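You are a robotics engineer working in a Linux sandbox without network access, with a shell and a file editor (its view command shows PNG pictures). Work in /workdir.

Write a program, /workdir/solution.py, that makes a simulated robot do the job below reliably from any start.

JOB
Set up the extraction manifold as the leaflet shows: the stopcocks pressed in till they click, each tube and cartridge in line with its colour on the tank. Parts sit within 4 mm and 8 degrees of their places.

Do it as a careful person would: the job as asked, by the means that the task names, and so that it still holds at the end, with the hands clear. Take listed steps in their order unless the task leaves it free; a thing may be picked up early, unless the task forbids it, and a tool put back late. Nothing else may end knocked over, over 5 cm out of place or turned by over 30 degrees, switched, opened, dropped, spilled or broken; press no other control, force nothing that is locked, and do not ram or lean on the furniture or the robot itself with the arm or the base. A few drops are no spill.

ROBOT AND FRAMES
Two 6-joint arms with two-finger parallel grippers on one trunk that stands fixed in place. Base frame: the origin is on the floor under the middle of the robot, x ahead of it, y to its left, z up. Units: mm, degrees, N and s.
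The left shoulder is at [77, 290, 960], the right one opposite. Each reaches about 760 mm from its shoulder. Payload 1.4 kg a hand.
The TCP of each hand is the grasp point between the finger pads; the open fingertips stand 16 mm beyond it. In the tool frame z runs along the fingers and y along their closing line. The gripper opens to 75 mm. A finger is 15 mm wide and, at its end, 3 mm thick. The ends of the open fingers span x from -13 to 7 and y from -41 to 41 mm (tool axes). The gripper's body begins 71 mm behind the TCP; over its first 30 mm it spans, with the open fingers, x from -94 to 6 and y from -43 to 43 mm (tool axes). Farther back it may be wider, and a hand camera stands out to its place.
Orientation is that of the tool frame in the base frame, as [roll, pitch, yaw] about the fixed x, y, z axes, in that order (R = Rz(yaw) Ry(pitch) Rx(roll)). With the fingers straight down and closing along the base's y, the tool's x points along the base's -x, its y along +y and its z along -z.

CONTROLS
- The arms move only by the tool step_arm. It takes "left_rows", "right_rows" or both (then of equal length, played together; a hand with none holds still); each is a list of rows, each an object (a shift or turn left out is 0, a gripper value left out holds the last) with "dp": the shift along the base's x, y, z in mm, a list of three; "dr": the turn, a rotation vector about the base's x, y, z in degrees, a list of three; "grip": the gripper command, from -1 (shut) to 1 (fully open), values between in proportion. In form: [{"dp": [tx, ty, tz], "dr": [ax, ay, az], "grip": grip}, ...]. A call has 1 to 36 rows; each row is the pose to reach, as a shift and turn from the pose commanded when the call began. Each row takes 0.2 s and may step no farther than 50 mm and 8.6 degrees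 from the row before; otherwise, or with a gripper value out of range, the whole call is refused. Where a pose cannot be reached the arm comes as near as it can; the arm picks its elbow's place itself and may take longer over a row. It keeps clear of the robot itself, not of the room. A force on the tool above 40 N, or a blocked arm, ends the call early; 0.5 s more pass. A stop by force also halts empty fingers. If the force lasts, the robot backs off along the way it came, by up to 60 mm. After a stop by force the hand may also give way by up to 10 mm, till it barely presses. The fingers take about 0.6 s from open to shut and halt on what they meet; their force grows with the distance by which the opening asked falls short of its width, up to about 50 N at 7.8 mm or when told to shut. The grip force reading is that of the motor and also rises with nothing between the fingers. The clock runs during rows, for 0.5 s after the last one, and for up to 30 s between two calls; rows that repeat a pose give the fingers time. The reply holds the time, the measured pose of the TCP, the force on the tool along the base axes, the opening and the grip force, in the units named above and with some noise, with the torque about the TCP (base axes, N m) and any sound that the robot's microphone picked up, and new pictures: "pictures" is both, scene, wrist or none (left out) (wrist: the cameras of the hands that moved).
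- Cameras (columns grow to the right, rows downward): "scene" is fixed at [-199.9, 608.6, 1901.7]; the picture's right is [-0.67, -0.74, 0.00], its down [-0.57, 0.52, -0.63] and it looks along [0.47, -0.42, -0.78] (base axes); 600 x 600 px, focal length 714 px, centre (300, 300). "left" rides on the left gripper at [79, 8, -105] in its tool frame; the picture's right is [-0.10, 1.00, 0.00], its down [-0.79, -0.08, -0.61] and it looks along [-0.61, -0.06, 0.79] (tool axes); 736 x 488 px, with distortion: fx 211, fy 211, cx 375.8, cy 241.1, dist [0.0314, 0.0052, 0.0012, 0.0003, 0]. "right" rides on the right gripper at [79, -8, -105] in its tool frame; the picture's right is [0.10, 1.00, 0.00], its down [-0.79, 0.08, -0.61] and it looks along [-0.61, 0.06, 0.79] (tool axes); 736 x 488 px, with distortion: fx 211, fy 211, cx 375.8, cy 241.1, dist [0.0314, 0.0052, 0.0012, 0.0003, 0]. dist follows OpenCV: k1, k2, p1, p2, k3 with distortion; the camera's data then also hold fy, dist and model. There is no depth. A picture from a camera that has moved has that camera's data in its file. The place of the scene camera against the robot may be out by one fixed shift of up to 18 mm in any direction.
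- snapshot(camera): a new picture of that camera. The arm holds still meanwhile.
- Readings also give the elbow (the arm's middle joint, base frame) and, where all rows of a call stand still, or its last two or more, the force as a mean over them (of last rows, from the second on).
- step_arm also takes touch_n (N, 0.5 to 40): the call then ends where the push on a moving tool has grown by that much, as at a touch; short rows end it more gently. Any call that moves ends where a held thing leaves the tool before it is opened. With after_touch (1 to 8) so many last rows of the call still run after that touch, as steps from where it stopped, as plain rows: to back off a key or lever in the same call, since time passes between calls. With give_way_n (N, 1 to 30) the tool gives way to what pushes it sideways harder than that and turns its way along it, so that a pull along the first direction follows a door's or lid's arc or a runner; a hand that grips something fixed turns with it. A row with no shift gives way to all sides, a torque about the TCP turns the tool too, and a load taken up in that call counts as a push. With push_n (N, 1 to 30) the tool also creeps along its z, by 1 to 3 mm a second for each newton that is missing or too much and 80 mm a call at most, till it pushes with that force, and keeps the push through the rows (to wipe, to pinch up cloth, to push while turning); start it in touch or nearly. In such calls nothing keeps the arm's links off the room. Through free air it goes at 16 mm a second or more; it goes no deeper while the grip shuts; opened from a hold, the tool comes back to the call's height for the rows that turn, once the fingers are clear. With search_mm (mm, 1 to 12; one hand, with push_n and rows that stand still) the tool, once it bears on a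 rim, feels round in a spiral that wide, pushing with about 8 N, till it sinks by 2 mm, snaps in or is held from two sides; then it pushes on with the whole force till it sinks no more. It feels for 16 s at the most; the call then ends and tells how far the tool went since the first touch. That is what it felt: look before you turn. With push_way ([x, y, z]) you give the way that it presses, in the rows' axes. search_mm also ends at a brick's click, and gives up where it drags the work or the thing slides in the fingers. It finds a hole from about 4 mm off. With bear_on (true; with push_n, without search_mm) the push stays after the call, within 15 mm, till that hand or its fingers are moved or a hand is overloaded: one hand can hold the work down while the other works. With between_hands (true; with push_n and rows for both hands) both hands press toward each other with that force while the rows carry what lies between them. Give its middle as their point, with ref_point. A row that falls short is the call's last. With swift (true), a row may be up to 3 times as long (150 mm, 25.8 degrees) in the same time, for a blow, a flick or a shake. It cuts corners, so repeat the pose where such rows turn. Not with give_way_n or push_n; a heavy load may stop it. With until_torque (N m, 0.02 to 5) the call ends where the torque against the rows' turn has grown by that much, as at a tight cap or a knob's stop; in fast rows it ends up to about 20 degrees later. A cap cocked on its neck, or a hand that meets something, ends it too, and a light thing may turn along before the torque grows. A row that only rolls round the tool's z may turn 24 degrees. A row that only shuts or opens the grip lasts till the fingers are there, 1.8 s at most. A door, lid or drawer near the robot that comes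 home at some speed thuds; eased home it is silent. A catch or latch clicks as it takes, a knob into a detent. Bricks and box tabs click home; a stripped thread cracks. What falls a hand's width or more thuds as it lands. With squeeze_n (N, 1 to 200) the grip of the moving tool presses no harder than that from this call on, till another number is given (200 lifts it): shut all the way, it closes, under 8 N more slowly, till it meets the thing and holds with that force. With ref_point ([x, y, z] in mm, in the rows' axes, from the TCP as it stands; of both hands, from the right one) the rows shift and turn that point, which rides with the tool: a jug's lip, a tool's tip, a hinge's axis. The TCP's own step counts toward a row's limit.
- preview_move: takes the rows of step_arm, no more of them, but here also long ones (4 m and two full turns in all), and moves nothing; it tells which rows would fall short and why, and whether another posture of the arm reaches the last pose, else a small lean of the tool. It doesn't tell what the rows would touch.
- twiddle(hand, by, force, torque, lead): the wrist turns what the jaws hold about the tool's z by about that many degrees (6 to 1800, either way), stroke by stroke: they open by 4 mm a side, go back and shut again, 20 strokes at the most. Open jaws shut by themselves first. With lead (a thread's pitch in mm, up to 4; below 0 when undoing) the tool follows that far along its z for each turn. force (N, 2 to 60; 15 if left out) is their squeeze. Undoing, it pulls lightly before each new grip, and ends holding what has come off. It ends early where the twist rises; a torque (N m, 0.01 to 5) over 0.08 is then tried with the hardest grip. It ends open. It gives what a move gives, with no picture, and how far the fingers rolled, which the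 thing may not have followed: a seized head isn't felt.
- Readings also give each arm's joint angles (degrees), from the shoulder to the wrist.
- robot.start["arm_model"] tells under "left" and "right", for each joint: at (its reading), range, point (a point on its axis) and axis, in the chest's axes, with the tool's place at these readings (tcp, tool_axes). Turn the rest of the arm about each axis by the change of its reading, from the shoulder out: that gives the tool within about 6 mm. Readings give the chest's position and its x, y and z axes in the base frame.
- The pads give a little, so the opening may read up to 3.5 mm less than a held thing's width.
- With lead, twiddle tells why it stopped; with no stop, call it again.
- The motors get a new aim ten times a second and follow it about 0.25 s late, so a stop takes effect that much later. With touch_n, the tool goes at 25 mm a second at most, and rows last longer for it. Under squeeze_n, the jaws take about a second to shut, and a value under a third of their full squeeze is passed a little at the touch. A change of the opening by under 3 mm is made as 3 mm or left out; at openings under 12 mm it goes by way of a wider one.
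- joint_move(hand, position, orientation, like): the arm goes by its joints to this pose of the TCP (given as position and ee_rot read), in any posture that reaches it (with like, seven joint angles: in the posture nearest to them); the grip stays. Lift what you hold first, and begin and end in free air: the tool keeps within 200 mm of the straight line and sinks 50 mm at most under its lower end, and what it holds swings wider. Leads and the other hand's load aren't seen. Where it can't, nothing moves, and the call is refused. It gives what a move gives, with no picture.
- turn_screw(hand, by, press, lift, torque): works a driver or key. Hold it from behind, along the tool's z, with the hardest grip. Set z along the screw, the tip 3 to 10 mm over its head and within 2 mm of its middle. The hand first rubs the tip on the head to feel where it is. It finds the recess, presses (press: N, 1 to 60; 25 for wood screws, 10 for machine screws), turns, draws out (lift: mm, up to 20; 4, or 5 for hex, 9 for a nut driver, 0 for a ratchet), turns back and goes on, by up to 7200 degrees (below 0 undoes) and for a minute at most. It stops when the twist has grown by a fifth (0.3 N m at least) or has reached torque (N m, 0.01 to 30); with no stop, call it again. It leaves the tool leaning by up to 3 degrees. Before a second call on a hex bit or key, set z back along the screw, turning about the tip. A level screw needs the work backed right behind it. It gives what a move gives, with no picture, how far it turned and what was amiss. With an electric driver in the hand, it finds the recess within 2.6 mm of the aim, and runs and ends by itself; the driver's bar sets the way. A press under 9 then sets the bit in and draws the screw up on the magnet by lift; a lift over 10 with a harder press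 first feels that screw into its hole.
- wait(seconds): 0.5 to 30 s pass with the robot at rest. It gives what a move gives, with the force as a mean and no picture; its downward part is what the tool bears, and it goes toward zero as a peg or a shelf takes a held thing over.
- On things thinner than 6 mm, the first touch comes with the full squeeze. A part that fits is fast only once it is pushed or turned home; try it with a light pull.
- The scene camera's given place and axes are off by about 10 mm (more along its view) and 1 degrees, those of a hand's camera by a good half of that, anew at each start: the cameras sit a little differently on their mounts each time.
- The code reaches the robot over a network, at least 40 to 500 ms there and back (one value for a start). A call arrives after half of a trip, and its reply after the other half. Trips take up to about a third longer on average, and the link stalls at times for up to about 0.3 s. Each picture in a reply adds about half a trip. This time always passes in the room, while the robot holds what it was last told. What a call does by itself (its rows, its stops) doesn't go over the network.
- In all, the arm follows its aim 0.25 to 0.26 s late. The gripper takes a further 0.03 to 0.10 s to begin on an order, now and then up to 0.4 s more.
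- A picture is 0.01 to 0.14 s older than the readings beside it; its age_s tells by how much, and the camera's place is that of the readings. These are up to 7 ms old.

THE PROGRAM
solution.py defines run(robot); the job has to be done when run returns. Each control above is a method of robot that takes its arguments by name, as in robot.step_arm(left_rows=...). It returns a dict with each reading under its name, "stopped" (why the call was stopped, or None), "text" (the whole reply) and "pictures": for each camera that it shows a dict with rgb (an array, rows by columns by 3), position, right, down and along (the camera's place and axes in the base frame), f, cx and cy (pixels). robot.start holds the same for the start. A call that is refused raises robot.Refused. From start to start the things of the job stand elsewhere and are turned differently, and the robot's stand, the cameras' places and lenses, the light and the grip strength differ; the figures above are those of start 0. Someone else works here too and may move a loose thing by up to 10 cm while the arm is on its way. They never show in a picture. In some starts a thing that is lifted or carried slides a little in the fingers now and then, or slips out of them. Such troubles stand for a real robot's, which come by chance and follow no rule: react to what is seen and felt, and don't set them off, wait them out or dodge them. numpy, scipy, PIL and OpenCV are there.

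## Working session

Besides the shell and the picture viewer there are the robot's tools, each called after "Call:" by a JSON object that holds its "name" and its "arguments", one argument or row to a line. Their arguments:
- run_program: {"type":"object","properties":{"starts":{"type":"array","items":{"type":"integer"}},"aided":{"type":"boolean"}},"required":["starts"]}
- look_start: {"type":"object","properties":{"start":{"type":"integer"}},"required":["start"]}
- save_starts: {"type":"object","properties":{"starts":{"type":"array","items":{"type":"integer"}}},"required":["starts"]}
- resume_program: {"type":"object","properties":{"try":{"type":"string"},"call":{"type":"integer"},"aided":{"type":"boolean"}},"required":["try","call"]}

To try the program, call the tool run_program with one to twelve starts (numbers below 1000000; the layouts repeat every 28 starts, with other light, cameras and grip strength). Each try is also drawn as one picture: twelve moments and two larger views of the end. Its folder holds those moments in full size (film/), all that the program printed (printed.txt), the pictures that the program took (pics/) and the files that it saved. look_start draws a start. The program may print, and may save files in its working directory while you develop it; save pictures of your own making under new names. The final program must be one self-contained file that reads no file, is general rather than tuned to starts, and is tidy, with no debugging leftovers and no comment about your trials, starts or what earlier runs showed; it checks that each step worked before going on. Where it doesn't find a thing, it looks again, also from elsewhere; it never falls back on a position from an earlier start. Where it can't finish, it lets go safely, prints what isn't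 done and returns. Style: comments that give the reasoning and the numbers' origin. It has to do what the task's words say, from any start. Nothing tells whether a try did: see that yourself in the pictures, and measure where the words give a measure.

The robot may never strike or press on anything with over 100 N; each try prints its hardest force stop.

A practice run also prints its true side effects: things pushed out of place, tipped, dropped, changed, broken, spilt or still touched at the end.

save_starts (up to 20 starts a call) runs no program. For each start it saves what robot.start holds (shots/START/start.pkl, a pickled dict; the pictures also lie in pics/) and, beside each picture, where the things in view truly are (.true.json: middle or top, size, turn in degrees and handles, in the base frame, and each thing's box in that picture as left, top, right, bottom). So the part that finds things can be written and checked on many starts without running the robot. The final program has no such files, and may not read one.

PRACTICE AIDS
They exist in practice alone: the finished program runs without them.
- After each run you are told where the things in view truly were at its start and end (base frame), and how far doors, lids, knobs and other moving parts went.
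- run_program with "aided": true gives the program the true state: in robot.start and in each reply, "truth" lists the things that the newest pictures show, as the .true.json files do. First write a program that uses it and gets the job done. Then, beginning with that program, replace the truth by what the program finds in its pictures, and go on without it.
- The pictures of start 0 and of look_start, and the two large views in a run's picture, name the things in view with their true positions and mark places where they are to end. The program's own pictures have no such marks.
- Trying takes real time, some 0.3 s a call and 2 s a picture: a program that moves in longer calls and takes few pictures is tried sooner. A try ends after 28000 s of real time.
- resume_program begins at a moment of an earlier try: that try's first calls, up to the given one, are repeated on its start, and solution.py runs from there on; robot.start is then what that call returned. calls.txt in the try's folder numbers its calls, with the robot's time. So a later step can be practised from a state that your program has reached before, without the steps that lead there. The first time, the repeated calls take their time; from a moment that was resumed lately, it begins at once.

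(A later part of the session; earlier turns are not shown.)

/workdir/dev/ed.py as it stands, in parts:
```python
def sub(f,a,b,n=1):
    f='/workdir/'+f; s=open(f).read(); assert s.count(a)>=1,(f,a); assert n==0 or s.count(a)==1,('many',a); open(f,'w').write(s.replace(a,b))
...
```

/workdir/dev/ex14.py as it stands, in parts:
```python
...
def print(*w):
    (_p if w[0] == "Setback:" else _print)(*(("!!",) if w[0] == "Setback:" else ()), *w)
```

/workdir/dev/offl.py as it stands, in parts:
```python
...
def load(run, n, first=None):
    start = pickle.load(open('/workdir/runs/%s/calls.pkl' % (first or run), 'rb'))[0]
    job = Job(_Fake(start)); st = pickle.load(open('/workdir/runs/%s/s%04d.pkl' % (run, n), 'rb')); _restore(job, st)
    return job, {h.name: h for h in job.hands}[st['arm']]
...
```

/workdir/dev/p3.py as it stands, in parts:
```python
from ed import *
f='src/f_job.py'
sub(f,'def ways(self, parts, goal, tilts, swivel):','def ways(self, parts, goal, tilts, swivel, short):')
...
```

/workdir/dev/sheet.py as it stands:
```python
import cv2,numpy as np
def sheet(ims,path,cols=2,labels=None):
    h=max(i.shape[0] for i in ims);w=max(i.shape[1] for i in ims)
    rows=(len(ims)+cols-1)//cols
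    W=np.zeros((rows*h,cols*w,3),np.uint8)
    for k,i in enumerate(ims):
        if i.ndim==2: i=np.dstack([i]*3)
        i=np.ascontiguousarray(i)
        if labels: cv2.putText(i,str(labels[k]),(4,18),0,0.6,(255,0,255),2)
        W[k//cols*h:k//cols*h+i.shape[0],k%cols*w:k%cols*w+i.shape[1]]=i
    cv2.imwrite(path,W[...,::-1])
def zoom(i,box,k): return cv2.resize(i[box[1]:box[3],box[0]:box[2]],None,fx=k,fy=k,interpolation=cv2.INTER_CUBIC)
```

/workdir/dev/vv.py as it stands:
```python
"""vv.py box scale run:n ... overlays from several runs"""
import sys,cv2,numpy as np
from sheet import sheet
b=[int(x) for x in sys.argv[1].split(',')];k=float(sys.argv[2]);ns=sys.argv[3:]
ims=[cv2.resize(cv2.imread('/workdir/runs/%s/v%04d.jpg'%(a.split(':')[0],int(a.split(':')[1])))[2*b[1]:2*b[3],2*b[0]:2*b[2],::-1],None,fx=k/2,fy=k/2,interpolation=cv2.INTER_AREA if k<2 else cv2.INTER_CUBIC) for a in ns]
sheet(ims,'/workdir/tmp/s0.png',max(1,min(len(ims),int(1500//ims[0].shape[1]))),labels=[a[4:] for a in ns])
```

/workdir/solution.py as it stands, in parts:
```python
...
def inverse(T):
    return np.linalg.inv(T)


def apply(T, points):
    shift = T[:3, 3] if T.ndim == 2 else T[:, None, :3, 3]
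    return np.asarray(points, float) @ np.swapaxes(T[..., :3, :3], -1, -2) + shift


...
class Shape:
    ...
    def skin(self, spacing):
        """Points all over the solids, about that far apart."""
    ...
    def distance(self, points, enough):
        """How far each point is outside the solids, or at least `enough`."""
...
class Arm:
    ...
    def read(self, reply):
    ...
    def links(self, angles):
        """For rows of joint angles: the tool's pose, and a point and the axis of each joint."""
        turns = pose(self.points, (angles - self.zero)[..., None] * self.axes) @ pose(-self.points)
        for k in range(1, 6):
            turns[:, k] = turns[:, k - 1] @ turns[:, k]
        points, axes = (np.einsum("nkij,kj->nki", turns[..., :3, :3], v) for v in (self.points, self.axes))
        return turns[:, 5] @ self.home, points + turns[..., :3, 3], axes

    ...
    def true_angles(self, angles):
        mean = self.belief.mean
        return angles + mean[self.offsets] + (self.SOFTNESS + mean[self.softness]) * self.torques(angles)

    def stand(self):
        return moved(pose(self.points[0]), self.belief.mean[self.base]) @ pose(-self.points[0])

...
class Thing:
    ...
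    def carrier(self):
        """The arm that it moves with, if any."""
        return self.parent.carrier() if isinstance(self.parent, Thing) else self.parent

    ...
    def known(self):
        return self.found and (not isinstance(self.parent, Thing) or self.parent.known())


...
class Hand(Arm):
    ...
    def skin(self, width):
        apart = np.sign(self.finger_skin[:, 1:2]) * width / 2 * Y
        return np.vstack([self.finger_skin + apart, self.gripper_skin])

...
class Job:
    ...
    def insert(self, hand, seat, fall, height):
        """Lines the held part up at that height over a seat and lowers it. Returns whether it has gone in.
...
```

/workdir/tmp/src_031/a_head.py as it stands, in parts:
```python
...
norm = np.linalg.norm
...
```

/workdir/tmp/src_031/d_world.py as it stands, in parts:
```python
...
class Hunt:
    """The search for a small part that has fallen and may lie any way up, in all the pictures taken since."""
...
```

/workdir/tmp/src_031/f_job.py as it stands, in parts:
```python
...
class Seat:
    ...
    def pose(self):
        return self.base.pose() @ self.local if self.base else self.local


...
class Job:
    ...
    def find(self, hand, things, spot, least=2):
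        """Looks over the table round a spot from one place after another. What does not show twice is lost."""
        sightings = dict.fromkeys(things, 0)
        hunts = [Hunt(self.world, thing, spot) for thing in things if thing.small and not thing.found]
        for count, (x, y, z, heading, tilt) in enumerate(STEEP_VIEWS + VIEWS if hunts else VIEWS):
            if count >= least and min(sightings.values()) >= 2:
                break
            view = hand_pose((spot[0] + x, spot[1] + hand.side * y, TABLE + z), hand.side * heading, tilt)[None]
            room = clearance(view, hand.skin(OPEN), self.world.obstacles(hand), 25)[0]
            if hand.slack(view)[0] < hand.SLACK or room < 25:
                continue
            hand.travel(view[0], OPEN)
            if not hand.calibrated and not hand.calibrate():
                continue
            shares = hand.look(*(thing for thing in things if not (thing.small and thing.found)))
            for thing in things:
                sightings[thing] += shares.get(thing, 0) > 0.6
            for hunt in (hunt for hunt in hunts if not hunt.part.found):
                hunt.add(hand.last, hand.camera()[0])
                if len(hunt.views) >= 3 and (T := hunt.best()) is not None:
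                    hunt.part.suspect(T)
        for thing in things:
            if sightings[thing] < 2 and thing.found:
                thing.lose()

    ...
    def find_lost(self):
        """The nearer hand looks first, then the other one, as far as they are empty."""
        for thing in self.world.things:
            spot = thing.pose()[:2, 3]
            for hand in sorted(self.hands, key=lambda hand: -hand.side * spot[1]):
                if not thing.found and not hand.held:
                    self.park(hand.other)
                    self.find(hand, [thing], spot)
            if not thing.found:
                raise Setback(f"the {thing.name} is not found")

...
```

```bash
cd /workdir/dev; PYTHONPATH=. python - <<'E'
from ed import *
sub('src/f_job.py','''        sightings = dict.fromkeys(things, 0)
        hunts = [Hunt(self.world, thing, spot) for thing in things if thing.small and not thing.found]
''','''        hunts = [Hunt(self.world, thing, spot) for thing in things if thing.small and not thing.found]
        # A small part may be missing because what it stood on has been moved, so that has to show as well.
        bases = [base for base in [self.tank] + self.boards if hunts and norm(base.pose()[:2, 3] - spot) < 200]
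        sightings = dict.fromkeys(things + bases, 0)
''')
sub('src/f_job.py','''            for thing in things:
                sightings[thing] +=''','''            for thing in sightings:
                sightings[thing] +=''')
sub('src/f_job.py','''        for thing in things:
            if sightings[thing] < 2 and thing.found:''','''        for thing in sightings:
            if sightings[thing] < 2 and thing.found:''')
sub('src/f_job.py','''        for thing in self.world.things:
            spot = thing.pose()[:2, 3]
            for hand in sorted(''','''        while thing := next((thing for thing in self.world.things if not thing.found), None):
            spot = thing.pose()[:2, 3]
            for hand in sorted(''')
E
cd ../runs; show(){ echo "== $1"; awk -v a=$2 -v b=$3 '$1>=a && $1<=b' $1/log.txt | grep -E '^[0-9]* (\*|!!)|EXTRA|JUMP' | grep -v "search.*False" | cut -c1-170; }; show 031_start1 130 222; show 031_start5 73 118; show 031_start3 330 417
```

```text
== 031_start1
130 * best 6 (array([540.6, 342. , 794.9]), [-0.56, 0.83, 0.02], [0.77, 0.52, 0.37])
132 * best 7 (array([538.3, 341.6, 794.7]), [-0.53, 0.85, 0.01], [-0.63, -0.4, 0.66])
134 * best 8 (array([516.4, 331.6, 781.1]), [-0.1, 0.99, 0.02], [-0.96, -0.1, 0.27])
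136 * best 9 (array([539.1, 339.8, 795.1]), [-0.52, 0.85, 0.01], [0.79, 0.49, 0.36])
138 * best 10 (array([537.2, 338.8, 796.1]), [-0.5, 0.86, -0.0], [-0.05, -0.03, -1.0])
139 !! Setback: the tube is not found
145 * search l tube True [538.4 335.6 796.4] 44.9
151 * plan tube 10 left (90, 75) ('lay', array([421. , -45.1, 748. ]), 115) fall 3 room [8.  4.6] slack [ 89.3 114.5]
161 * pick tube 14.4 [-0.1 -0.1  2.5  0.4  0.5  0.1]
168 !! Setback: the left hand pushes on something
172     step l 1 [  3.   -2.1 -16.5] [ 0.  -0.6 -0.3]  -> [381.1, 28.0, 797.0] F [-2.4, 2.3, 13.2] w 14.4 50.5 ('EXTRA', {'stopped': 'stopped in row 1 (left hand): the fo
172 !! Setback: the left hand has met something on its way
189 * lower tube 0.8 [-11.2  13.3  -3.    2.6   2.   -0.2] [ 3.1 -5.4 12.6]
191 * release lid  rack [ 0.2  0.8 -0.6  0.  -0.5  0.1] real 1234 cpu 297
191 !! Setback: the tube had to be laid elsewhere first
198 * best 3 (array([350.6,  88.2, 746.9]), [0.38, -0.92, 0.01], [-0.65, -0.27, -0.71])
200 * search r tube True [350.6  87.7 747. ] -159.0
202 * plan tube 10 right (150, 55) seat fall 12 room [1.  1.7] slack [101.2  55.8]
210     step r 6 [-13.4  -6.5 -11.9] [-1.6  2.9  0.2]  -> [402.9, 13.4, 770.6] F [-0.2, -0.6, 2.1] w 32.3 0.0 ('EXTRA', {'stopped': 'stopped in row 3 (right hand): the ar
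210 !! Setback: the right hand has met something on its way
210 * plan tube 10 right (150, 55) seat fall 12 room [1.6 1.7] slack [101.8  55.5]
216     step r 6 [ -0.3   0.4 -31.1] [-0.1 -0.   0.2] {'touch_n': 12} -> [381.0, 4.2, 780.9] F [-0.4, 0.2, 0.3] w 32.3 0.0 ('EXTRA', {'stopped': 'stopped in row 3 (right 
216 !! Setback: the right hand has met something on its way
216 * plan tube 10 right (150, 55) seat fall 12 room [1.7 1.7] slack [101.4  55.5]
221     step r 6 [ -0.6  -0.1 -30.7] [-0.  -0.2  0.1] {'touch_n': 12} -> [395.5, 10.1, 773.1] F [1.9, 0.8, 0.8] w 32.3 0.0 ('EXTRA', {'stopped': 'stopped in row 6 (right 
221 !! Setback: the right hand has met something on its way
221 !! FAILED tube the right hand has met something on its way
== 031_start5
73 * pick tube 15.0 [-1.2  0.2 -0.2 -0.  -0.2  0.1]
76 * watch right [ 540.8 -183.2  898.8] (-1, 20)
81 * dropped tube 14 [410.1 284.2 815.8]
82 !! Setback: the tube has slipped out of the fingers
89 * best 3 (array([455.8, 275.8, 747.5]), [-0.0, -0.01, 1.0], [-0.47, 0.88, 0.0])
91 * search l tube True [456.6 275.2 748. ] 27.9
93 * plan tube 14 left (150, 45) ('lay', array([418.1, -32. , 748. ]), 140) fall 3 room [1.5 5.1] slack [119.9 271.3]
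95 !! Setback: the tube is not where it should be
101 * best 3 (array([454.8, 275.4, 747.4]), [0.0, -0.0, 1.0], [-0.98, 0.19, 0.0])
103 * search l tube True [456.  274.4 747.5] 79.1
105 * plan tube 14 left (30, 40) seat fall 12 room [8.  5.9] slack [251.5  57.4]
114 * pick tube 14.8 [-0.3  0.2  0.1 -0.1 -0.2 -0.2]
116 !! Setback: the lid is not where it should be
117 !! Setback: the lid is not found
117 !! Setback: the lid is not found
117 !! Setback: the lid is not found
117 !! FAILED tube the lid is not found
== 031_start3
335 * best 3 (array([ 334.5, -136.8,  745.8]), [-0.99, -0.16, -0.01], [-0.16, 0.94, 0.29])
337 * search r stopcock True [ 335.6 -136.7  745.8] -79.3
339 * plan stopcock 15 left (-160, 55) ('turned', -100) fall 0 room [0. 8.] slack [ 78.2 129. ]
344     step l 6 [ -0.7   0.  -30.1] [0.4 0.3 0. ] {'touch_n': 12} -> [302.7, -137.9, 778.1] F [0.0, 1.2, 1.2] w 27.9 0.0 ('EXTRA', {'left hand out of reach, approached a
346     step l 5 [ -1.1  -0.7 -12.6] [0.6 0.1 0.1]  -> [302.7, -137.8, 778.0] F [-0.3, 0.7, 1.3] w 27.9 0.0 ('EXTRA', {'left hand out of reach, approached as far as the a
347     step l 5 [ -1.   -0.7 -12.6] [0.6 0.1 0.1]  -> [302.6, -137.7, 777.9] F [-0.5, 1.0, 1.9] w 27.9 0.1 ('EXTRA', {'left hand out of reach, approached as far as the a
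348     step l 5 [ -0.9  -0.8 -12.5] [0.6 0.1 0.1]  -> [302.6, -137.7, 777.9] F [-0.6, 0.4, 0.5] w 27.9 0.0 ('EXTRA', {'left hand out of reach, approached as far as the a
349     step l 5 [ -0.8  -0.7 -12.5] [0.6 0.1 0.1]  -> [302.6, -137.7, 777.8] F [0.7, 0.4, 1.1] w 27.9 0.0 ('EXTRA', {'left hand out of reach, approached as far as the ar
350     step l 5 [ -0.8  -0.7 -12.4] [0.6 0.1 0.1]  -> [302.6, -137.6, 777.8] F [0.1, 0.3, 0.7] w 27.9 0.1 ('EXTRA', {'left hand out of reach, approached as far as the ar
351     step l 5 [ -0.7  -0.8 -12.4] [0.6 0.1 0.1]  -> [302.6, -137.6, 777.7] F [0.1, 0.6, 0.0] w 27.9 0.1 ('EXTRA', {'left hand out of reach, approached as far as the ar
355     step l 7 [-22.   -2.   33.3] [ 0. -0. -0.]  -> [302.2, -137.6, 777.9] F [0.9, -0.8, -0.6] w 27.9 0.1 ('EXTRA', {'left hand out of reach, approached as far as the 
355 !! Setback: the fingers have missed the stopcock
363 * best 3 (array([ 334.6, -136.9,  746.2]), [-0.99, -0.14, -0.01], [-0.14, 0.96, 0.24])
365 * search r stopcock True [ 336.6 -137.3  746.3] -80.0
368 * plan stopcock 15 left (-160, 55) ('turned', -100) fall 0 room [0.3 8. ] slack [ 52.6 128.9]
374     step l 6 [ -0.3   0.2 -31. ] [-0.1  0.2 -0.3] {'touch_n': 12} -> [303.4, -138.7, 774.9] F [-0.7, 0.7, 1.0] w 27.9 0.0 ('EXTRA', {'left hand out of reach, approach
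376     step l 4 [-0.2 -0.5 -9.7] [-0.2  0.   0.2]  -> [303.3, -138.6, 774.8] F [0.1, 0.4, 1.7] w 27.9 0.1 ('EXTRA', {'left hand out of reach, approached as far as the ar
377     step l 4 [-0.1 -0.5 -9.7] [-0.2  0.   0.2]  -> [303.3, -138.5, 774.7] F [0.7, 1.2, 1.1] w 27.9 0.1 ('EXTRA', {'left hand out of reach, approached as far as the ar
378     step l 4 [-0.1 -0.5 -9.6] [-0.2  0.   0.2]  -> [303.3, -138.5, 774.6] F [-0.3, 0.1, 0.2] w 27.9 0.0 ('EXTRA', {'left hand out of reach, approached as far as the a
379     step l 4 [-0.  -0.5 -9.5] [-0.2  0.   0.2]  -> [303.3, -138.5, 774.6] F [-0.1, 0.7, 1.2] w 27.9 0.0 ('EXTRA', {'left hand out of reach, approached as far as the a
380     step l 4 [-0.  -0.5 -9.5] [-0.2  0.   0.2]  -> [303.3, -138.4, 774.5] F [0.1, 0.1, 1.1] w 27.9 0.0 ('EXTRA', {'left hand out of reach, approached as far as the ar
381     step l 4 [ 0.  -0.6 -9.4] [-0.2  0.   0.2]  -> [303.3, -138.4, 774.5] F [-0.6, 0.5, 1.4] w 27.9 0.0 ('EXTRA', {'left hand out of reach, approached as far as the a
385     step l 7 [-21.4  -5.3  33.4] [ 0. -0. -0.]  -> [302.6, -139.3, 773.9] F [0.6, 0.2, 0.1] w 27.9 0.0 ('EXTRA', {'left hand out of reach, approached as far as the ar
385 !! Setback: the fingers have missed the stopcock
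394 * best 3 (array([ 334.2, -136. ,  745.9]), [-0.98, -0.19, -0.01], [-0.19, 0.97, 0.16])
396 * search r stopcock True [ 336.7 -136.6  746. ] -79.8
398 * plan stopcock 15 left (-160, 55) ('turned', -100) fall 0 room [0.3 8. ] slack [ 61.8 128.9]
405     step l 5 [ -0.5   0.2 -29.2] [-0.1  0.3 -0.1] {'touch_n': 12} -> [304.1, -137.7, 772.7] F [0.1, 0.8, 1.1] w 27.9 0.1 ('EXTRA', {'left hand out of reach, approache
407     step l 4 [-0.3 -0.7 -7.8] [0.3 0.2 0.2]  -> [303.9, -137.4, 771.7] F [-0.1, 3.0, 1.8] w 27.9 0.1 ('EXTRA', {'left hand out of reach, approached as far as the arm 
408     step l 4 [-0.1 -0.9 -7.1] [0.2 0.2 0.2]  -> [303.9, -137.4, 771.7] F [0.2, 3.5, 1.3] w 27.9 0.0 ('EXTRA', {'left hand out of reach, approached as far as the arm c
409     step l 4 [-0.1 -0.9 -7. ] [0.2 0.2 0.2]  -> [303.9, -137.4, 771.7] F [0.1, 3.2, 1.5] w 27.9 0.1 ('EXTRA', {'left hand out of reach, approached as far as the arm c
410     step l 4 [-0.  -0.9 -7. ] [0.2 0.2 0.2]  -> [303.9, -137.4, 771.6] F [-1.0, 2.2, 1.0] w 27.9 0.1 ('EXTRA', {'left hand out of reach, approached as far as the arm 
411     step l 4 [-0.  -0.9 -7. ] [0.2 0.2 0.2]  -> [303.9, -137.4, 771.6] F [-0.4, 1.7, 0.2] w 27.9 0.0 ('EXTRA', {'left hand out of reach, approached as far as the arm 
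412     step l 4 [-0.  -0.9 -6.9] [0.2 0.2 0.2]  -> [303.9, -137.4, 771.6] F [-0.6, 2.3, 1.4] w 27.9 0.1 ('EXTRA', {'left hand out of reach, approached as far as the arm 
416     step l 7 [-21.1  -3.9  33.7] [ 0. -0. -0.]  -> [300.3, -138.8, 774.7] F [0.6, -3.5, -1.3] w 27.9 0.1 ('EXTRA', {'left hand out of reach, approached as far as the 
416 !! Setback: the fingers have missed the stopcock
416 !! FAILED stopcock the fingers have missed the stopcock
417 * plan stopcock 17 right (120, 35) seat fall 0 room [6.3 6.9] slack [312.1  39.8]
```

```bash
cd /workdir/dev; awk '$1>=161 && $1<=172' ../runs/031_start1/log.txt | cut -c1-200;  awk '$1>=202 && $1<=216' ../runs/031_start1/log.txt | cut -c1-260; ls ../runs/031_start1/v0{16,20,21}*
```

```text
161   look l jump [-0.1  0.9 -0.5] tube B 1.00 rack 0.93 lid 0.93 tube 0.97
161   follow tube [(9, 2)] [-0.8 -0.3 -1.6 -0.   0.5 -0.1]
161 * pick tube 14.4 [-0.1 -0.1  2.5  0.4  0.5  0.1]
162     step l 8 [-0.  -0.2 45.2] [-0.  0. -0.]  -> [471.5, 399.2, 852.4] F [0.6, -0.2, -0.9] w 14.4 51.3 
163   look l jump [-0.2 -0.3 -0.7] tank 0.79 tube B 0.98 rack 0.86 lid 0.91 tube 0.85
163   follow tube [(9, 1)] [ 0.  -0.1 -0.  -0.  -0.  -0.1]
164     step l 2 [-0.1 -0.2 49.9] [-0.  0. -0.]  -> [471.8, 399.6, 903.6] F [-1.0, 0.0, -1.1] w 14.4 50.7 
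165     step l 15 [ -91.4 -362.2   -0.4] [ -2.9  -2.2 -19.7]  -> [381.2, 34.5, 904.9] F [-3.5, 1.6, -0.6] w 14.4 51.3 
166     step l 5 [  -1.3    1.5 -122.8] [0.2 0.3 0. ]  -> [377.1, 35.8, 794.6] F [-3.5, 2.8, 30.0] w 14.4 50.3 
167     step l 3 [-0.  -0.  -2.5] [-0.  0.  0.]  -> [375.7, 36.7, 793.4] F [-3.9, 2.8, 30.6] w 14.4 50.7 
168     step l 5 [-1.9  2.  19.8] [0. 0. 0.]  -> [379.4, 35.2, 801.9] F [2.7, -2.1, 5.4] w 14.4 50.9 
168 !! Setback: the left hand pushes on something
169     step l 8 [ 0.1  0.5 45.3] [ 0. -0. -0.]  -> [375.9, 39.7, 842.4] F [0.8, 0.2, -1.9] w 14.4 50.9 
170   look l jump [-0.8 -0.1 -1.1] tank 0.98 rack 0.81 cartr 0.22
170   follow tube [(10, 1)] [-0.1 -0.  -0.5  0.   0.   0. ]
171     step l 3 [  4.2  -3.5 -60.2] [-0.1 -0.3 -0.2]  -> [377.4, 38.1, 798.8] F [-1.5, 1.9, 29.3] w 14.4 50.8 
172     step l 1 [  3.   -2.1 -16.5] [ 0.  -0.6 -0.3]  -> [381.1, 28.0, 797.0] F [-2.4, 2.3, 13.2] w 14.4 50.5 ('EXTRA', {'stopped': 'stopped in row 1 (left hand): the force on the tool passed its lim
172 !! Setback: the left hand has met something on its way
202   look r jump [-0.7 -0.3  0. ] finge 1.00 tank 0.99 tube B 1.00 rack 0.82 lid 0.91 tube 0.94
202 * plan tube 10 right (150, 55) seat fall 12 room [1.  1.7] slack [101.2  55.8]
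203     step r 19 [  48.  -119.7  -70.2] [ 19.3  68.9 -87.7]  -> [382.6, 3.1, 874.7] F [1.5, 0.0, 0.5] w 32.3 0.1 
204     step r 4 [ -0.8   1.  -81.9] [ 0.1  0.2 -0.4]  -> [382.1, 4.5, 792.4] F [0.1, 0.7, 1.5] w 32.3 0.0 
205   look r jump [-0.3  0.8  0.2] tank 0.99 rack 0.79 tube 0.93 stopc 0.75
206     step r 4 [-0.  -0.9 -5.1] [-0.3  0.1 -0.3]  -> [382.4, 3.4, 788.3] F [-0.6, -0.8, 0.9] w 32.3 0.1 
207     step r 3 [-0.4 -0.  -2.3] [-0.2 -0.  -0.1]  -> [380.6, 3.4, 785.3] F [1.1, 0.4, -0.6] w 32.3 0.1 
208     step r 5 [  1.1   0.3 -29.3] [-0.3 -0.   0. ] {'touch_n': 12} -> [397.9, 11.8, 769.3] F [-5.5, -1.2, 8.2] w 32.3 0.1 
209   look r jump [3.1 0.9 2.7] tank 0.81 rack 0.47 tube 0.58 stopc 0.62
210     step r 6 [-13.4  -6.5 -11.9] [-1.6  2.9  0.2]  -> [402.9, 13.4, 770.6] F [-0.2, -0.6, 2.1] w 32.3 0.0 ('EXTRA', {'stopped': 'stopped in row 3 (right hand): the arm was blocked (forearm on something outside); the commanded pose is now the measured one'}
210 !! Setback: the right hand has met something on its way
210 * plan tube 10 right (150, 55) seat fall 12 room [1.6 1.7] slack [101.8  55.5]
211     step r 5 [  0.7  -1.2 119.8] [-0. -0.  0.]  -> [397.4, 10.2, 886.1] F [-0.1, -0.9, -1.5] w 32.3 0.0 
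212     step r 1 [-16.2  -7.8   6.1] [-2.2  4.1  0.3]  -> [382.7, 3.3, 893.0] F [3.6, 1.9, -1.5] w 32.3 0.1 
213     step r 5 [  -1.7    0.1 -100.3] [ 0.  -0.2  0.1]  -> [382.0, 4.2, 797.5] F [0.5, 1.2, 1.1] w 32.3 0.1 
214   look r jump [-0.5 -0.2 -1.3] tank 0.78 rack 0.58 tube 0.71
215     step r 4 [-0.4  0.1 -7.4] [-0.1  0.   0.2]  -> [381.7, 3.6, 788.4] F [-0.2, 0.1, 1.7] w 32.3 0.1 
216     step r 6 [ -0.3   0.4 -31.1] [-0.1 -0.   0.2] {'touch_n': 12} -> [381.0, 4.2, 780.9] F [-0.4, 0.2, 0.3] w 32.3 0.0 ('EXTRA', {'stopped': 'stopped in row 3 (right hand): the arm was blocked; the commanded pose is now the measured one'})
216 !! Setback: the right hand has met something on its way
216 * plan tube 10 right (150, 55) seat fall 12 room [1.7 1.7] slack [101.4  55.5]
../runs/031_start1/v0161.jpg
../runs/031_start1/v0163.jpg
../runs/031_start1/v0200.jpg
../runs/031_start1/v0202.jpg
../runs/031_start1/v0205.jpg
../runs/031_start1/v0209.jpg
../runs/031_start1/v0214.jpg
../runs/031_start1/v0218.jpg
```

```bash
cd /workdir; cat src/c_things.py | sed -n '1,157p' | grep -n -A22 "def finger_shape"; grep -n -A12 "def skin\|^def clearance\|^def distances" src/b_shape.py; python - <<'E'
import pickle,numpy as np
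np.set_printoptions(precision=0,suppress=True)
st,calls=pickle.load(open('runs/031_start1/calls.pkl','rb'))
m=st['arm_model']['right']; A=np.array(m['tool_axes'])
for p,a in zip(m['point'],m['axis']): print(A@(np.array(p)-m['tcp']), (A@a).round(2).tolist())
r=calls[209][2]; print(r['right_position'],r['right_ee_rot'],r['right_elbow'],r['right_joint angles'])
E
grep -h "search r tank\|search l tank" runs/031_start1/log.txt | tail -1
```

```text
131:def finger_shape(width):
132-    shape = Shape()
133-    sections = [[(x, y, z) for x in (6.5, far) for y in (0, thickness)]
134-                for z, far, thickness in ((16, -8, 3), (5, -14, 3.6), (-12, -28, 6.8), (-62, -75, 26))]
135-    for side in (1, -1):
136-        for upper, lower in zip(sections, sections[1:]):
137-            shape.solid((np.array(upper + lower) + width / 2 * Y) * (1, side, 1))
138-        outline = (FINGER_OUTLINE + width / 2 * Y) * (1, side, 1)
139-        # The outline was measured on the open hand and holds for that alone.
140-        for a, b, outward in zip(outline, outline[1:], [Y] * 4 + [Z, Z - 2 * Y, -Y, -Y] if width > OPEN - 1 else []):
141-            shape.line(a, b, outward * (1, side, 1), X, -X, DARK, 1)
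142-    return shape
143-
144-
145-def gripper_shape():
146-    """The gripper behind its fingers: the body, the wrist, and the camera on its stick."""
147-    shape = Shape()
148-    shape.box((-94, 10), (-50, 50), (-90, -60))
149-    shape.cylinder((-210, -90), 32, x=-44)
150-    # The robot keeps its own parts apart as if they were stouter; and far from the TCP, a degree's error is 2 mm.
151-    shape.box((-99, -60), (-54, 54), (-100, -56), opaque=False)
152-    shape.cylinder((-260, -110), 46, x=-44, opaque=False)
153-    shape.box((66, 102), (-24, 24), (-140, -103), opaque=False)
108:    def skin(self, spacing):
109-        """Points all over the solids, about that far apart."""
110-        points = []
111-        for hull, _, _ in self.solids:
112-            for corners in hull.points[hull.simplices]:
113-                n = int(norm(corners - np.roll(corners, 1, 0), axis=1).max() / spacing) + 1
114-                points += [np.array([i, j, n - i - j]) / n @ corners for i in range(n + 1) for j in range(n + 1 - i)]
115-        points = np.array(points)
116-        return points[np.unique((points / spacing * (1.3, 4, 1.3)).round(), axis=0, return_index=True)[1]]
117-
118-    def patches(self, count, random):
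119-        """Up to that many equal patches of its sides: their places, their normals, and which solid each is on.
120-
--
142:def distances(poses, points, obstacles, enough):
143-    """For each pose of a body, how near each of these points comes to the table or an obstacle; at most `enough`."""
144-    places = apply(poses, points).reshape(-1, 3)
145-    nearest = np.minimum(places[:, 2] - TABLE, enough)
146-    for shape, T in obstacles:
147-        corners = apply(T, shape.corners())
148-        near = ((places > corners.min(0) - enough) & (places < corners.max(0) + enough)).all(1)
149-        nearest[near] = np.minimum(nearest[near], shape.distance(apply(inverse(T), places[near]), enough))
150-    return nearest.reshape(len(poses), len(points))
151-
152-
153:def clearance(poses, points, obstacles, enough):
154-    return distances(poses, points, obstacles, enough).min(1)
155-
156-
157-# ---------------------------------------------------------------- pictures
158-
159-class Picture:
160-    GREY = np.array([125, 130, 131], np.float32)    # the table's colour in a picture in which white has no cast
161-
162-    def __init__(self, data):
163-        self.rgb = np.array(data["rgb"], np.float32)
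164-        self.size = np.array(self.rgb.shape[1::-1])
165-        self.focus = np.array([data["f"], data.get("fy", data["f"])])
[ 250. -170.   84.] [-0.0, 0.0, -1.0]
[ 233. -160.   43.] [0.5, 0.87, 0.0]
[ 233. -160.   43.] [0.0, 0.0, 0.0]
[ 173. -126. -212.] [0.5, 0.87, 0.0]
[ -44.    0. -240.] [0.5, 0.87, 0.0]
[ -78.   20. -166.] [0.87, -0.5, -0.0]
[ -44.    0. -131.] [-0.0, -0.0, 1.0]
[402.9, 13.4, 770.6] [175.9, -31.9, 119.1] [268.9, -194.0, 1113.9] [26.8, 54.3, 0.0, 86.4, 35.8, 58.0, 89.8]
20 * search l tank True [543.5  43.6 740.3] -89.4
```

```bash
cd /workdir/runs; show(){ echo "== $1"; awk -v a=$2 -v b=$3 '$1>=a && $1<=b' $1/log.txt | grep -E '^[0-9]* (\*|!!)|EXTRA|JUMP' | grep -v "search.*False" | cut -c1-210; }; show 031_start20 640 683; show 031_start5 690 760 | head -30; show 031_start14 660 740 | head -30
```

```text
== 031_start20
640   JUMP held stopcock [(22, 17)] [-0.5 -0.3  0.6 -2.2 -0.7 -3.5]
640 * pick stopcock 11.4 [ 0.2 -0.5  0.   0.4 -0.4  3.8]
642 * watch left [552.9 128.4 969.9] (-14, 35)
649 * dropped stopcock 16 [402.9 -29.7 791.5]
650 !! Setback: the stopcock has slipped out of the fingers
657 * best 3 (array([387.8, -69.6, 745.6]), [0.85, 0.53, -0.0], [-0.51, 0.81, 0.27])
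659 * search r stopcock True [388.1 -68.8 745.6] 123.8
663 * plan stopcock 16 left (-20, 120) ('lay', array([411.3,   9.4, 746.2]), -140) fall 3 room [0.4 2.2] slack [60.6 97.4]
669     step l 6 [ -0.6   0.6 -31.4] [ 0.5  0.  -0.1] {'touch_n': 12} -> [420.7, -62.9, 785.9] F [-2.8, 0.7, 3.1] w 28.3 0.0 ('EXTRA', {'stopped': "stopped in row 6 (left hand): the force on the tool changed by
669 !! Setback: the left hand has met something on its way
669 * plan stopcock 16 left (-20, 120) ('lay', array([411.3,   9.4, 746.2]), -140) fall 3 room [0.8 1.9] slack [ 55.  102.3]
676     step l 5 [ -0.9  -0.4 -29. ] [ 0.1 -0.   0.3] {'touch_n': 12} -> [418.8, -63.0, 785.7] F [-1.2, -0.7, 2.0] w 28.3 0.1 ('EXTRA', {'stopped': "stopped in row 5 (left hand): the force on the tool changed b
676 !! Setback: the left hand has met something on its way
676 * plan stopcock 16 left (-20, 120) ('lay', array([411.3,   9.4, 746.2]), -140) fall 3 room [1.  1.8] slack [ 52.7 104.5]
682     step l 6 [ -0.2   0.6 -31.3] [ 0.1 -0.1 -0. ] {'touch_n': 12} -> [419.3, -62.0, 786.9] F [-2.3, 0.8, 2.5] w 28.3 0.2 ('EXTRA', {'stopped': "stopped in row 6 (left hand): the force on the tool changed by
682 !! Setback: the left hand has met something on its way
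682 !! FAILED stopcock the left hand has met something on its way
== 031_start5
694     step r 6 [ -0.4   0.2 -31.3] [ 0.5 -0.2 -0.1] {'touch_n': 12} -> [360.7, -162.2, 766.4] F [-1.8, -0.6, 3.2] w 25.3 0.0 ('EXTRA', {'stopped': "stopped in row 6 (right hand): the force on the tool changed
694 !! Setback: the right hand has met something on its way
694 * plan stopcock 19 right (-20, 105) ('lay', array([391.3,  -9.4, 746.2]), 140) fall 3 room [-2.2  3.5] slack [229.5  99.8]
700     step r 6 [  0.3  -0.4 -30.3] [ 0.1 -0.   0. ] {'touch_n': 12} -> [363.5, -160.7, 765.3] F [-0.5, 0.6, 2.4] w 28.3 0.0 ('EXTRA', {'stopped': "stopped in row 6 (right hand): the force on the tool changed 
700 !! Setback: the right hand has met something on its way
700 * plan stopcock 19 right (-20, 105) ('lay', array([391.3,  -9.4, 746.2]), 140) fall 3 room [-2.3  3.5] slack [228.6  99.7]
711   JUMP held stopcock [(22, 9)] [ 4.1  0.1  2.   0.7  9.9 -1.2]
711 * pick stopcock 10.4 [-1.2 -1.4 -6.8 -4.4  8.8  0.2]
727 * lower stopcock 0.8 [ 0.4  0.2  0.8  0.2 -0.1 -0.1] [-3.2 -2.5  2.1]
729 * release lid [-0.6 -0.5 -0.9  0.1 -0.1 -0.4] rack [ 1.6  1.  -0.7  0.1 -0.5 -0.2] real 2738 cpu 417
729 !! Setback: the stopcock had to be laid elsewhere first
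736 * best 3 (array([393.1,  -7. , 745.3]), [-0.78, 0.62, -0.0], [-0.59, -0.74, 0.34])
738 * search r stopcock True [393.9  -7.2 745.3] -126.5
740 * plan stopcock 19 right (-20, 55) ('turned', 100) fall 0 room [0.1 8. ] slack [ 85.  122.6]
751   JUMP held stopcock [(20, 8)] [-1.   1.3  1.6 -9.8  0.3 -7.6]
751 * pick stopcock 10.6 [  1.2   0.6  -2.  -10.1   7.2   0.7]
757 * watch left [559.7 131.4 971. ] (-16, 35)
759   JUMP held stopcock [(18, 4), (0, 0)] [-0.2 -0.9  0.1  2.5 -0.1  2.4]
== 031_start14
661 * search r stopcock True [403.8 -52.  745.4] 126.6
665 * plan stopcock 17 left (-20, 105) ('lay', array([406.2,  13.3, 746.2]), -115) fall 3 room [0.5 3.5] slack [ 54.  100.1]
680 * pick stopcock 10.6 [ 1.1  0.1  0.7 -0.3 -0.2 -0.3]
683     step l 25 [-37.9  12.2   1.2] [   0.8   -4.9 -153.4]  -> [417.0, -29.1, 784.9] F [1.9, -2.5, -0.9] w 10.6 50.9 ('EXTRA', {'left hand out of reach, approached as far as the arm can': 'row 5 (row 5: joint
684     step l 21 [-28.7  10.2   0.3] [   0.1   -3.5 -126.1]  -> [416.8, -29.4, 784.9] F [-0.4, -0.2, -1.1] w 10.6 51.1 ('EXTRA', {'left hand out of reach, approached as far as the arm can': 'row 1 (row 1: join
695 * lower stopcock 0.8 [ 0.6 -0.4  1.3 -0.   0.   0. ] [-1.2  1.2  1.5]
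697 * release lid [-0.2  0.5 -1.  -0.1  0.1 -0.3] rack [ 0.1 -1.1 -0.6 -0.3 -0.2 -0.7] real 2486 cpu 438
697 !! Setback: the stopcock had to be laid elsewhere first
704 * best 3 (array([387.8, -36.6, 745.2]), [0.99, 0.14, 0.02], [-0.14, 0.91, 0.4])
706 * search l stopcock True [388.3 -36.4 745.1] 97.9
708 * plan stopcock 17 left (-20, 135) ('lay', array([406.2,  13.3, 746.2]), -115) fall 3 room [0.5 2.9] slack [148.9  97.2]
717 * pick stopcock 10.6 [-0.3 -0.3 -1.6 -1.5  0.5 -0.1]
732 * lower stopcock 0.8 [ 0.2 -0.4  0.9 -0.  -0.   0. ] [-1.9  0.8  1.3]
734 * release lid [-0.2  0.5 -1.  -0.1  0.1 -0.4] rack [ 0.1 -1.1 -0.6 -0.2 -0.2 -0.7] real 2592 cpu 457
734 !! Setback: the stopcock had to be laid elsewhere first
```

```bash
cd /workdir/runs; grep -E "^(208|210|216) " 031_start1/calls.txt; grep -E "^(669|682) " 031_start20/calls.txt; ls 031_start1/film 031_start20/film | tr '\n' ' '; cd ../dev; python - <<'E'
import pickle,numpy as np,sys
sys.path.insert(0,'/workdir')
from offl import *
import solution as S
np.set_printoptions(precision=0,suppress=True)
for run,n,m,h in (('031_start1',209,210,'right'),('031_start20',666,669,'left')):
    import glob
    ns=sorted(int(f[-8:-4]) for f in glob.glob('/workdir/runs/%s/s0*.pkl'%run)); n=max(k for k in ns if k<=n)
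    job=load(run,n); job=job[0] if isinstance(job,tuple) else job
    hand=getattr(job,h); st,cl=pickle.load(open('/workdir/runs/%s/calls.pkl'%run,'rb')); hand.read(cl[m-1][2]); print(cl[m-1][2]['stopped'])
    T=hand.pose(); print(T[:3,3],T[:3,2].round(2).tolist(), hand.angles)
    tool,pts,ax=hand.links(hand.true_angles(hand.angles[None])); print(S.apply(hand.stand(),pts[0]))
    sk=hand.skin(30)
    for t in job.world.things:
        if t.known() and not t.carrier():
            d=t.shape.distance(S.apply(S.inverse(t.pose())@T,sk),60)
            if d.min()<50: print(t.name,t.pose()[:3,3],d.min().round(1),sk[d.argmin()])
    P=S.apply(T,sk); print('table',P[:,2].min()-S.TABLE,sk[P[:,2].argmin()])
E
```

```text
208 530.0 s step_arm
210 532.5 s step_arm
216 545.2 s step_arm
669 1334.8 s step_arm
682 1368.0 s step_arm
031_start1/film: 00_0s.png 01_53s.png 02_104s.png 03_169s.png 04_303s.png 05_498s.png 06_767s.png 07_946s.png 08_1176s.png 09_1446s.png 10_1784s.png 11_2144s.png  031_start20/film: 00_0s.png 01_50s.png 02_98s.png 03_143s.png 04_228s.png 05_395s.png 06_616s.png 07_802s.png 08_996s.png 09_1166s.png 10_1437s.png 11_1693s.png stopped in row 3 (right hand): the arm was blocked (forearm on something outside); the commanded pose is now the measured one
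[408.  11. 776.] [-0.2, 0.53, -0.82] [27. 54. 86. 36. 58. 90.]
[[  59. -303.  919.]
 [  76. -295.  960.]
 [ 268. -199. 1113.]
 [ 450. -113.  962.]
 [ 491.  -94.  891.]
 [ 448.  -92.  859.]]
tank [543.  44. 741.] 1.4 [-99.  54. -56.]
cartridge board [ 446. -263.  740.] 16.7 [ -99.  -54. -100.]
rack [544.  44. 748.] 13.6 [-99.  54. -56.]
tube [350.  88. 747.] 3.6 [ -8. -18.  16.]
stopcock [ 378. -164.  752.] 35.4 [ -99.  -54. -100.]
cartridge [ 443. -163.  748.] 17.8 [ -84.  -23. -137.]
cartridge [ 444. -203.  748.] 42.9 [ -84.  -23. -165.]
table 18.042165403588 [ -8. -18.  16.]
stopped in row 6 (left hand): the force on the tool changed by as much as was asked; the commanded pose now lies on the row's line, as far along as the tool got
[417. -53. 779.] [0.48, 0.29, -0.83] [ 52.  56.  68.  48. 124.  86.]
[[  62.  298.  915.]
 [  74.  282.  956.]
 [ 211.  111. 1103.]
 [ 361.  -73. 1016.]
 [ 391. -109.  946.]
 [ 383.  -68.  913.]]
tank [561.  57. 741.] 12.4 [-90. -18. -56.]
cartridge board [ 435. -267.  740.] 41.8 [ 10. -41. -60.]
rack [562.  57. 748.] 40.9 [-59. -22. -45.]
lid [561.  57. 837.] 2.4 [-90. -30. -56.]
tube [525. -29. 754.] 43.0 [-99. -54. -56.]
stopcock [388. -70. 746.] 14.5 [ 6. 15. 16.]
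table 21.721135221275404 [ 6. 18. 16.]
```

```bash
cd /workdir/runs; show(){ echo "== $1"; awk -v a=$2 -v b=$3 '$1>=a && $1<=b' $1/log.txt | grep -E '^[0-9]* (\*|!!)|EXTRA|JUMP' | grep -v "search.*False" | cut -c1-170; }; show 031_start5 759 841 | head -24; show 031_start14 735 828 | head -24
```

```text
== 031_start5
759   JUMP held stopcock [(18, 4), (0, 0)] [-0.2 -0.9  0.1  2.5 -0.1  2.4]
762   JUMP held stopcock [(19, 9), (0, 0)] [-1.1 -0.3  1.2  4.5 -1.8  3.7]
775 * lower stopcock 3.0 [ 0.1 -0.2  2.5 -0.2 -0.   0.2] [-0.2 -0.1  1.4]
778 * lower stopcock 0.8 [-0.1 -1.4  1.3 -0.2 -0.2 -1. ] [-2.1 -1.2  0.6]
780 * release lid [ 0.4 -0.4 -0.8  0.1 -0.1 -0. ] rack [ 1.6  1.  -0.7  0.1 -0.5 -0.2] real 2888 cpu 448
782 !! Setback: the stopcock is not where it should be
789 * best 3 (array([501.9, -58.6, 880.1]), [0.83, 0.55, 0.02], [0.54, -0.82, 0.16])
794 !! Setback: the stopcock is not found
797 * search r stopcock True [501.3 -57.4 880.1] 133.4
799 * plan stopcock 19 right (180, 120) ('lay', array([391.3,  -9.4, 746.2]), 140) fall 3 room [-2.2  2.7] slack [ 63.4 104.5]
813 !! Setback: the fingers have missed the stopcock
819 * best 3 (array([ 502.9, -351.6,  885. ]), [0.0, -0.0, 1.0], [-0.37, -0.93, 0.0])
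821 * best 4 False
823 * best 5 (array([487. , -29.4, 880.4]), [0.92, 0.39, 0.0], [-0.29, 0.69, 0.66])
828 !! Setback: the stopcock is not found
835 * best 3 (array([480.1, -33.3, 880.4]), [0.87, 0.49, 0.01], [-0.47, 0.83, 0.31])
840 !! Setback: the stopcock is not found
840 !! FAILED stopcock the stopcock is not found
841 * plan cartridge 26 right (120, 55) seat fall 0 room [8. 8.] slack [328.7  57.1]
== 031_start14
741 * best 3 (array([408.4,  12.8, 744.9]), [-0.42, -0.91, 0.03], [0.88, -0.39, 0.28])
743 * search l stopcock True [408.7  13.4 744.8] -35.9
747 * plan stopcock 17 left (0, 75) ('turned', 70) fall 0 room [0.6 6.3] slack [ 59.4 219.1]
756   JUMP held stopcock [(22, 3)] [  1.3   0.4   1.5 -22.1   2.3  -6.6]
756 * pick stopcock 10.3 [ -3.3   2.1  -2.5  -7.8 -21.5   1.4]
762 * watch right [553.4 -74.  934.5] (0, 49)
776 * lower stopcock 3.0 [-0.1  1.8  4.  -0.2  0.4  0.2] [ 1.2 -0.1 -1. ]
779 * lower stopcock 0.8 [-0.1  0.7  1.4 -1.3 -0.6  0.2] [-2.2  1.2  0.5]
781 * release lid [ 1.   1.5 -1.  -0.1  0.2 -0. ] rack [ 0.1 -1.1 -0.6 -0.2 -0.2 -0.8] real 2744 cpu 485
783 !! Setback: the stopcock is not where it should be
791 * best 3 (array([510.1,  60.5, 880.4]), [0.67, -0.74, 0.0], [0.71, 0.65, 0.27])
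793 * search l stopcock True [510.4  60.  880.4] 37.2
798 !! Setback: the stopcock is not found
805 * best 3 (array([509.6,  61.3, 880.5]), [0.68, -0.74, 0.01], [0.71, 0.66, 0.25])
807 * search l stopcock True [509.2  60.3 880.5] 38.5
812 !! Setback: the stopcock is not found
820 * best 3 (array([512. ,  61. , 880.5]), [0.6, -0.8, 0.01], [0.76, 0.58, 0.29])
822 * search l stopcock True [511.   61.  880.2] 34.6
827 !! Setback: the stopcock is not found
827 !! FAILED stopcock the stopcock is not found
828 * plan cartridge 23 right (150, 70) seat fall 0 room [8. 8.] slack [317.9  47.2]
```

```bash
cd /workdir/dev; awk '$1>=747 && $1<=783' ../runs/031_start14/log.txt | grep -E "follow|JUMP" | cut -c1-120; ls ../runs/031_start14/v07[4-8]* | sed 's/.*v0//; s/.jpg//' | tr '\n' ' '; python vv.py 290,170,450,330 2.3 $(ls ../runs/031_start14/v07[4-8]* | sed 's/.*v0//; s/.jpg//' | awk '$1>=749 && $1<=783 {print "031_start14:"$1}' | tail -12)
```

```text
756   JUMP held stopcock [(22, 3)] [  1.3   0.4   1.5 -22.1   2.3  -6.6]
758   follow stopcock [(22, 19)] [ 0.4 -0.4 -0.   0.1  0.5 -0.1]
764   follow stopcock [(22, 16), (22, 0)] [ 0.7  0.   0.1 -0.3  0.9 -0.3]
767   follow stopcock [(22, 17), (22, 1)] [-0.2 -0.2  0.2  0.3  0.4  0.1]
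778   follow stopcock [(22, 18), (22, 0)] [-0.  -0.7  0.5  0.  -2.4 -0.4]
741 743 745 747 749 753 756 758 763 764 766 767 777 778 782 783 787 789 
```

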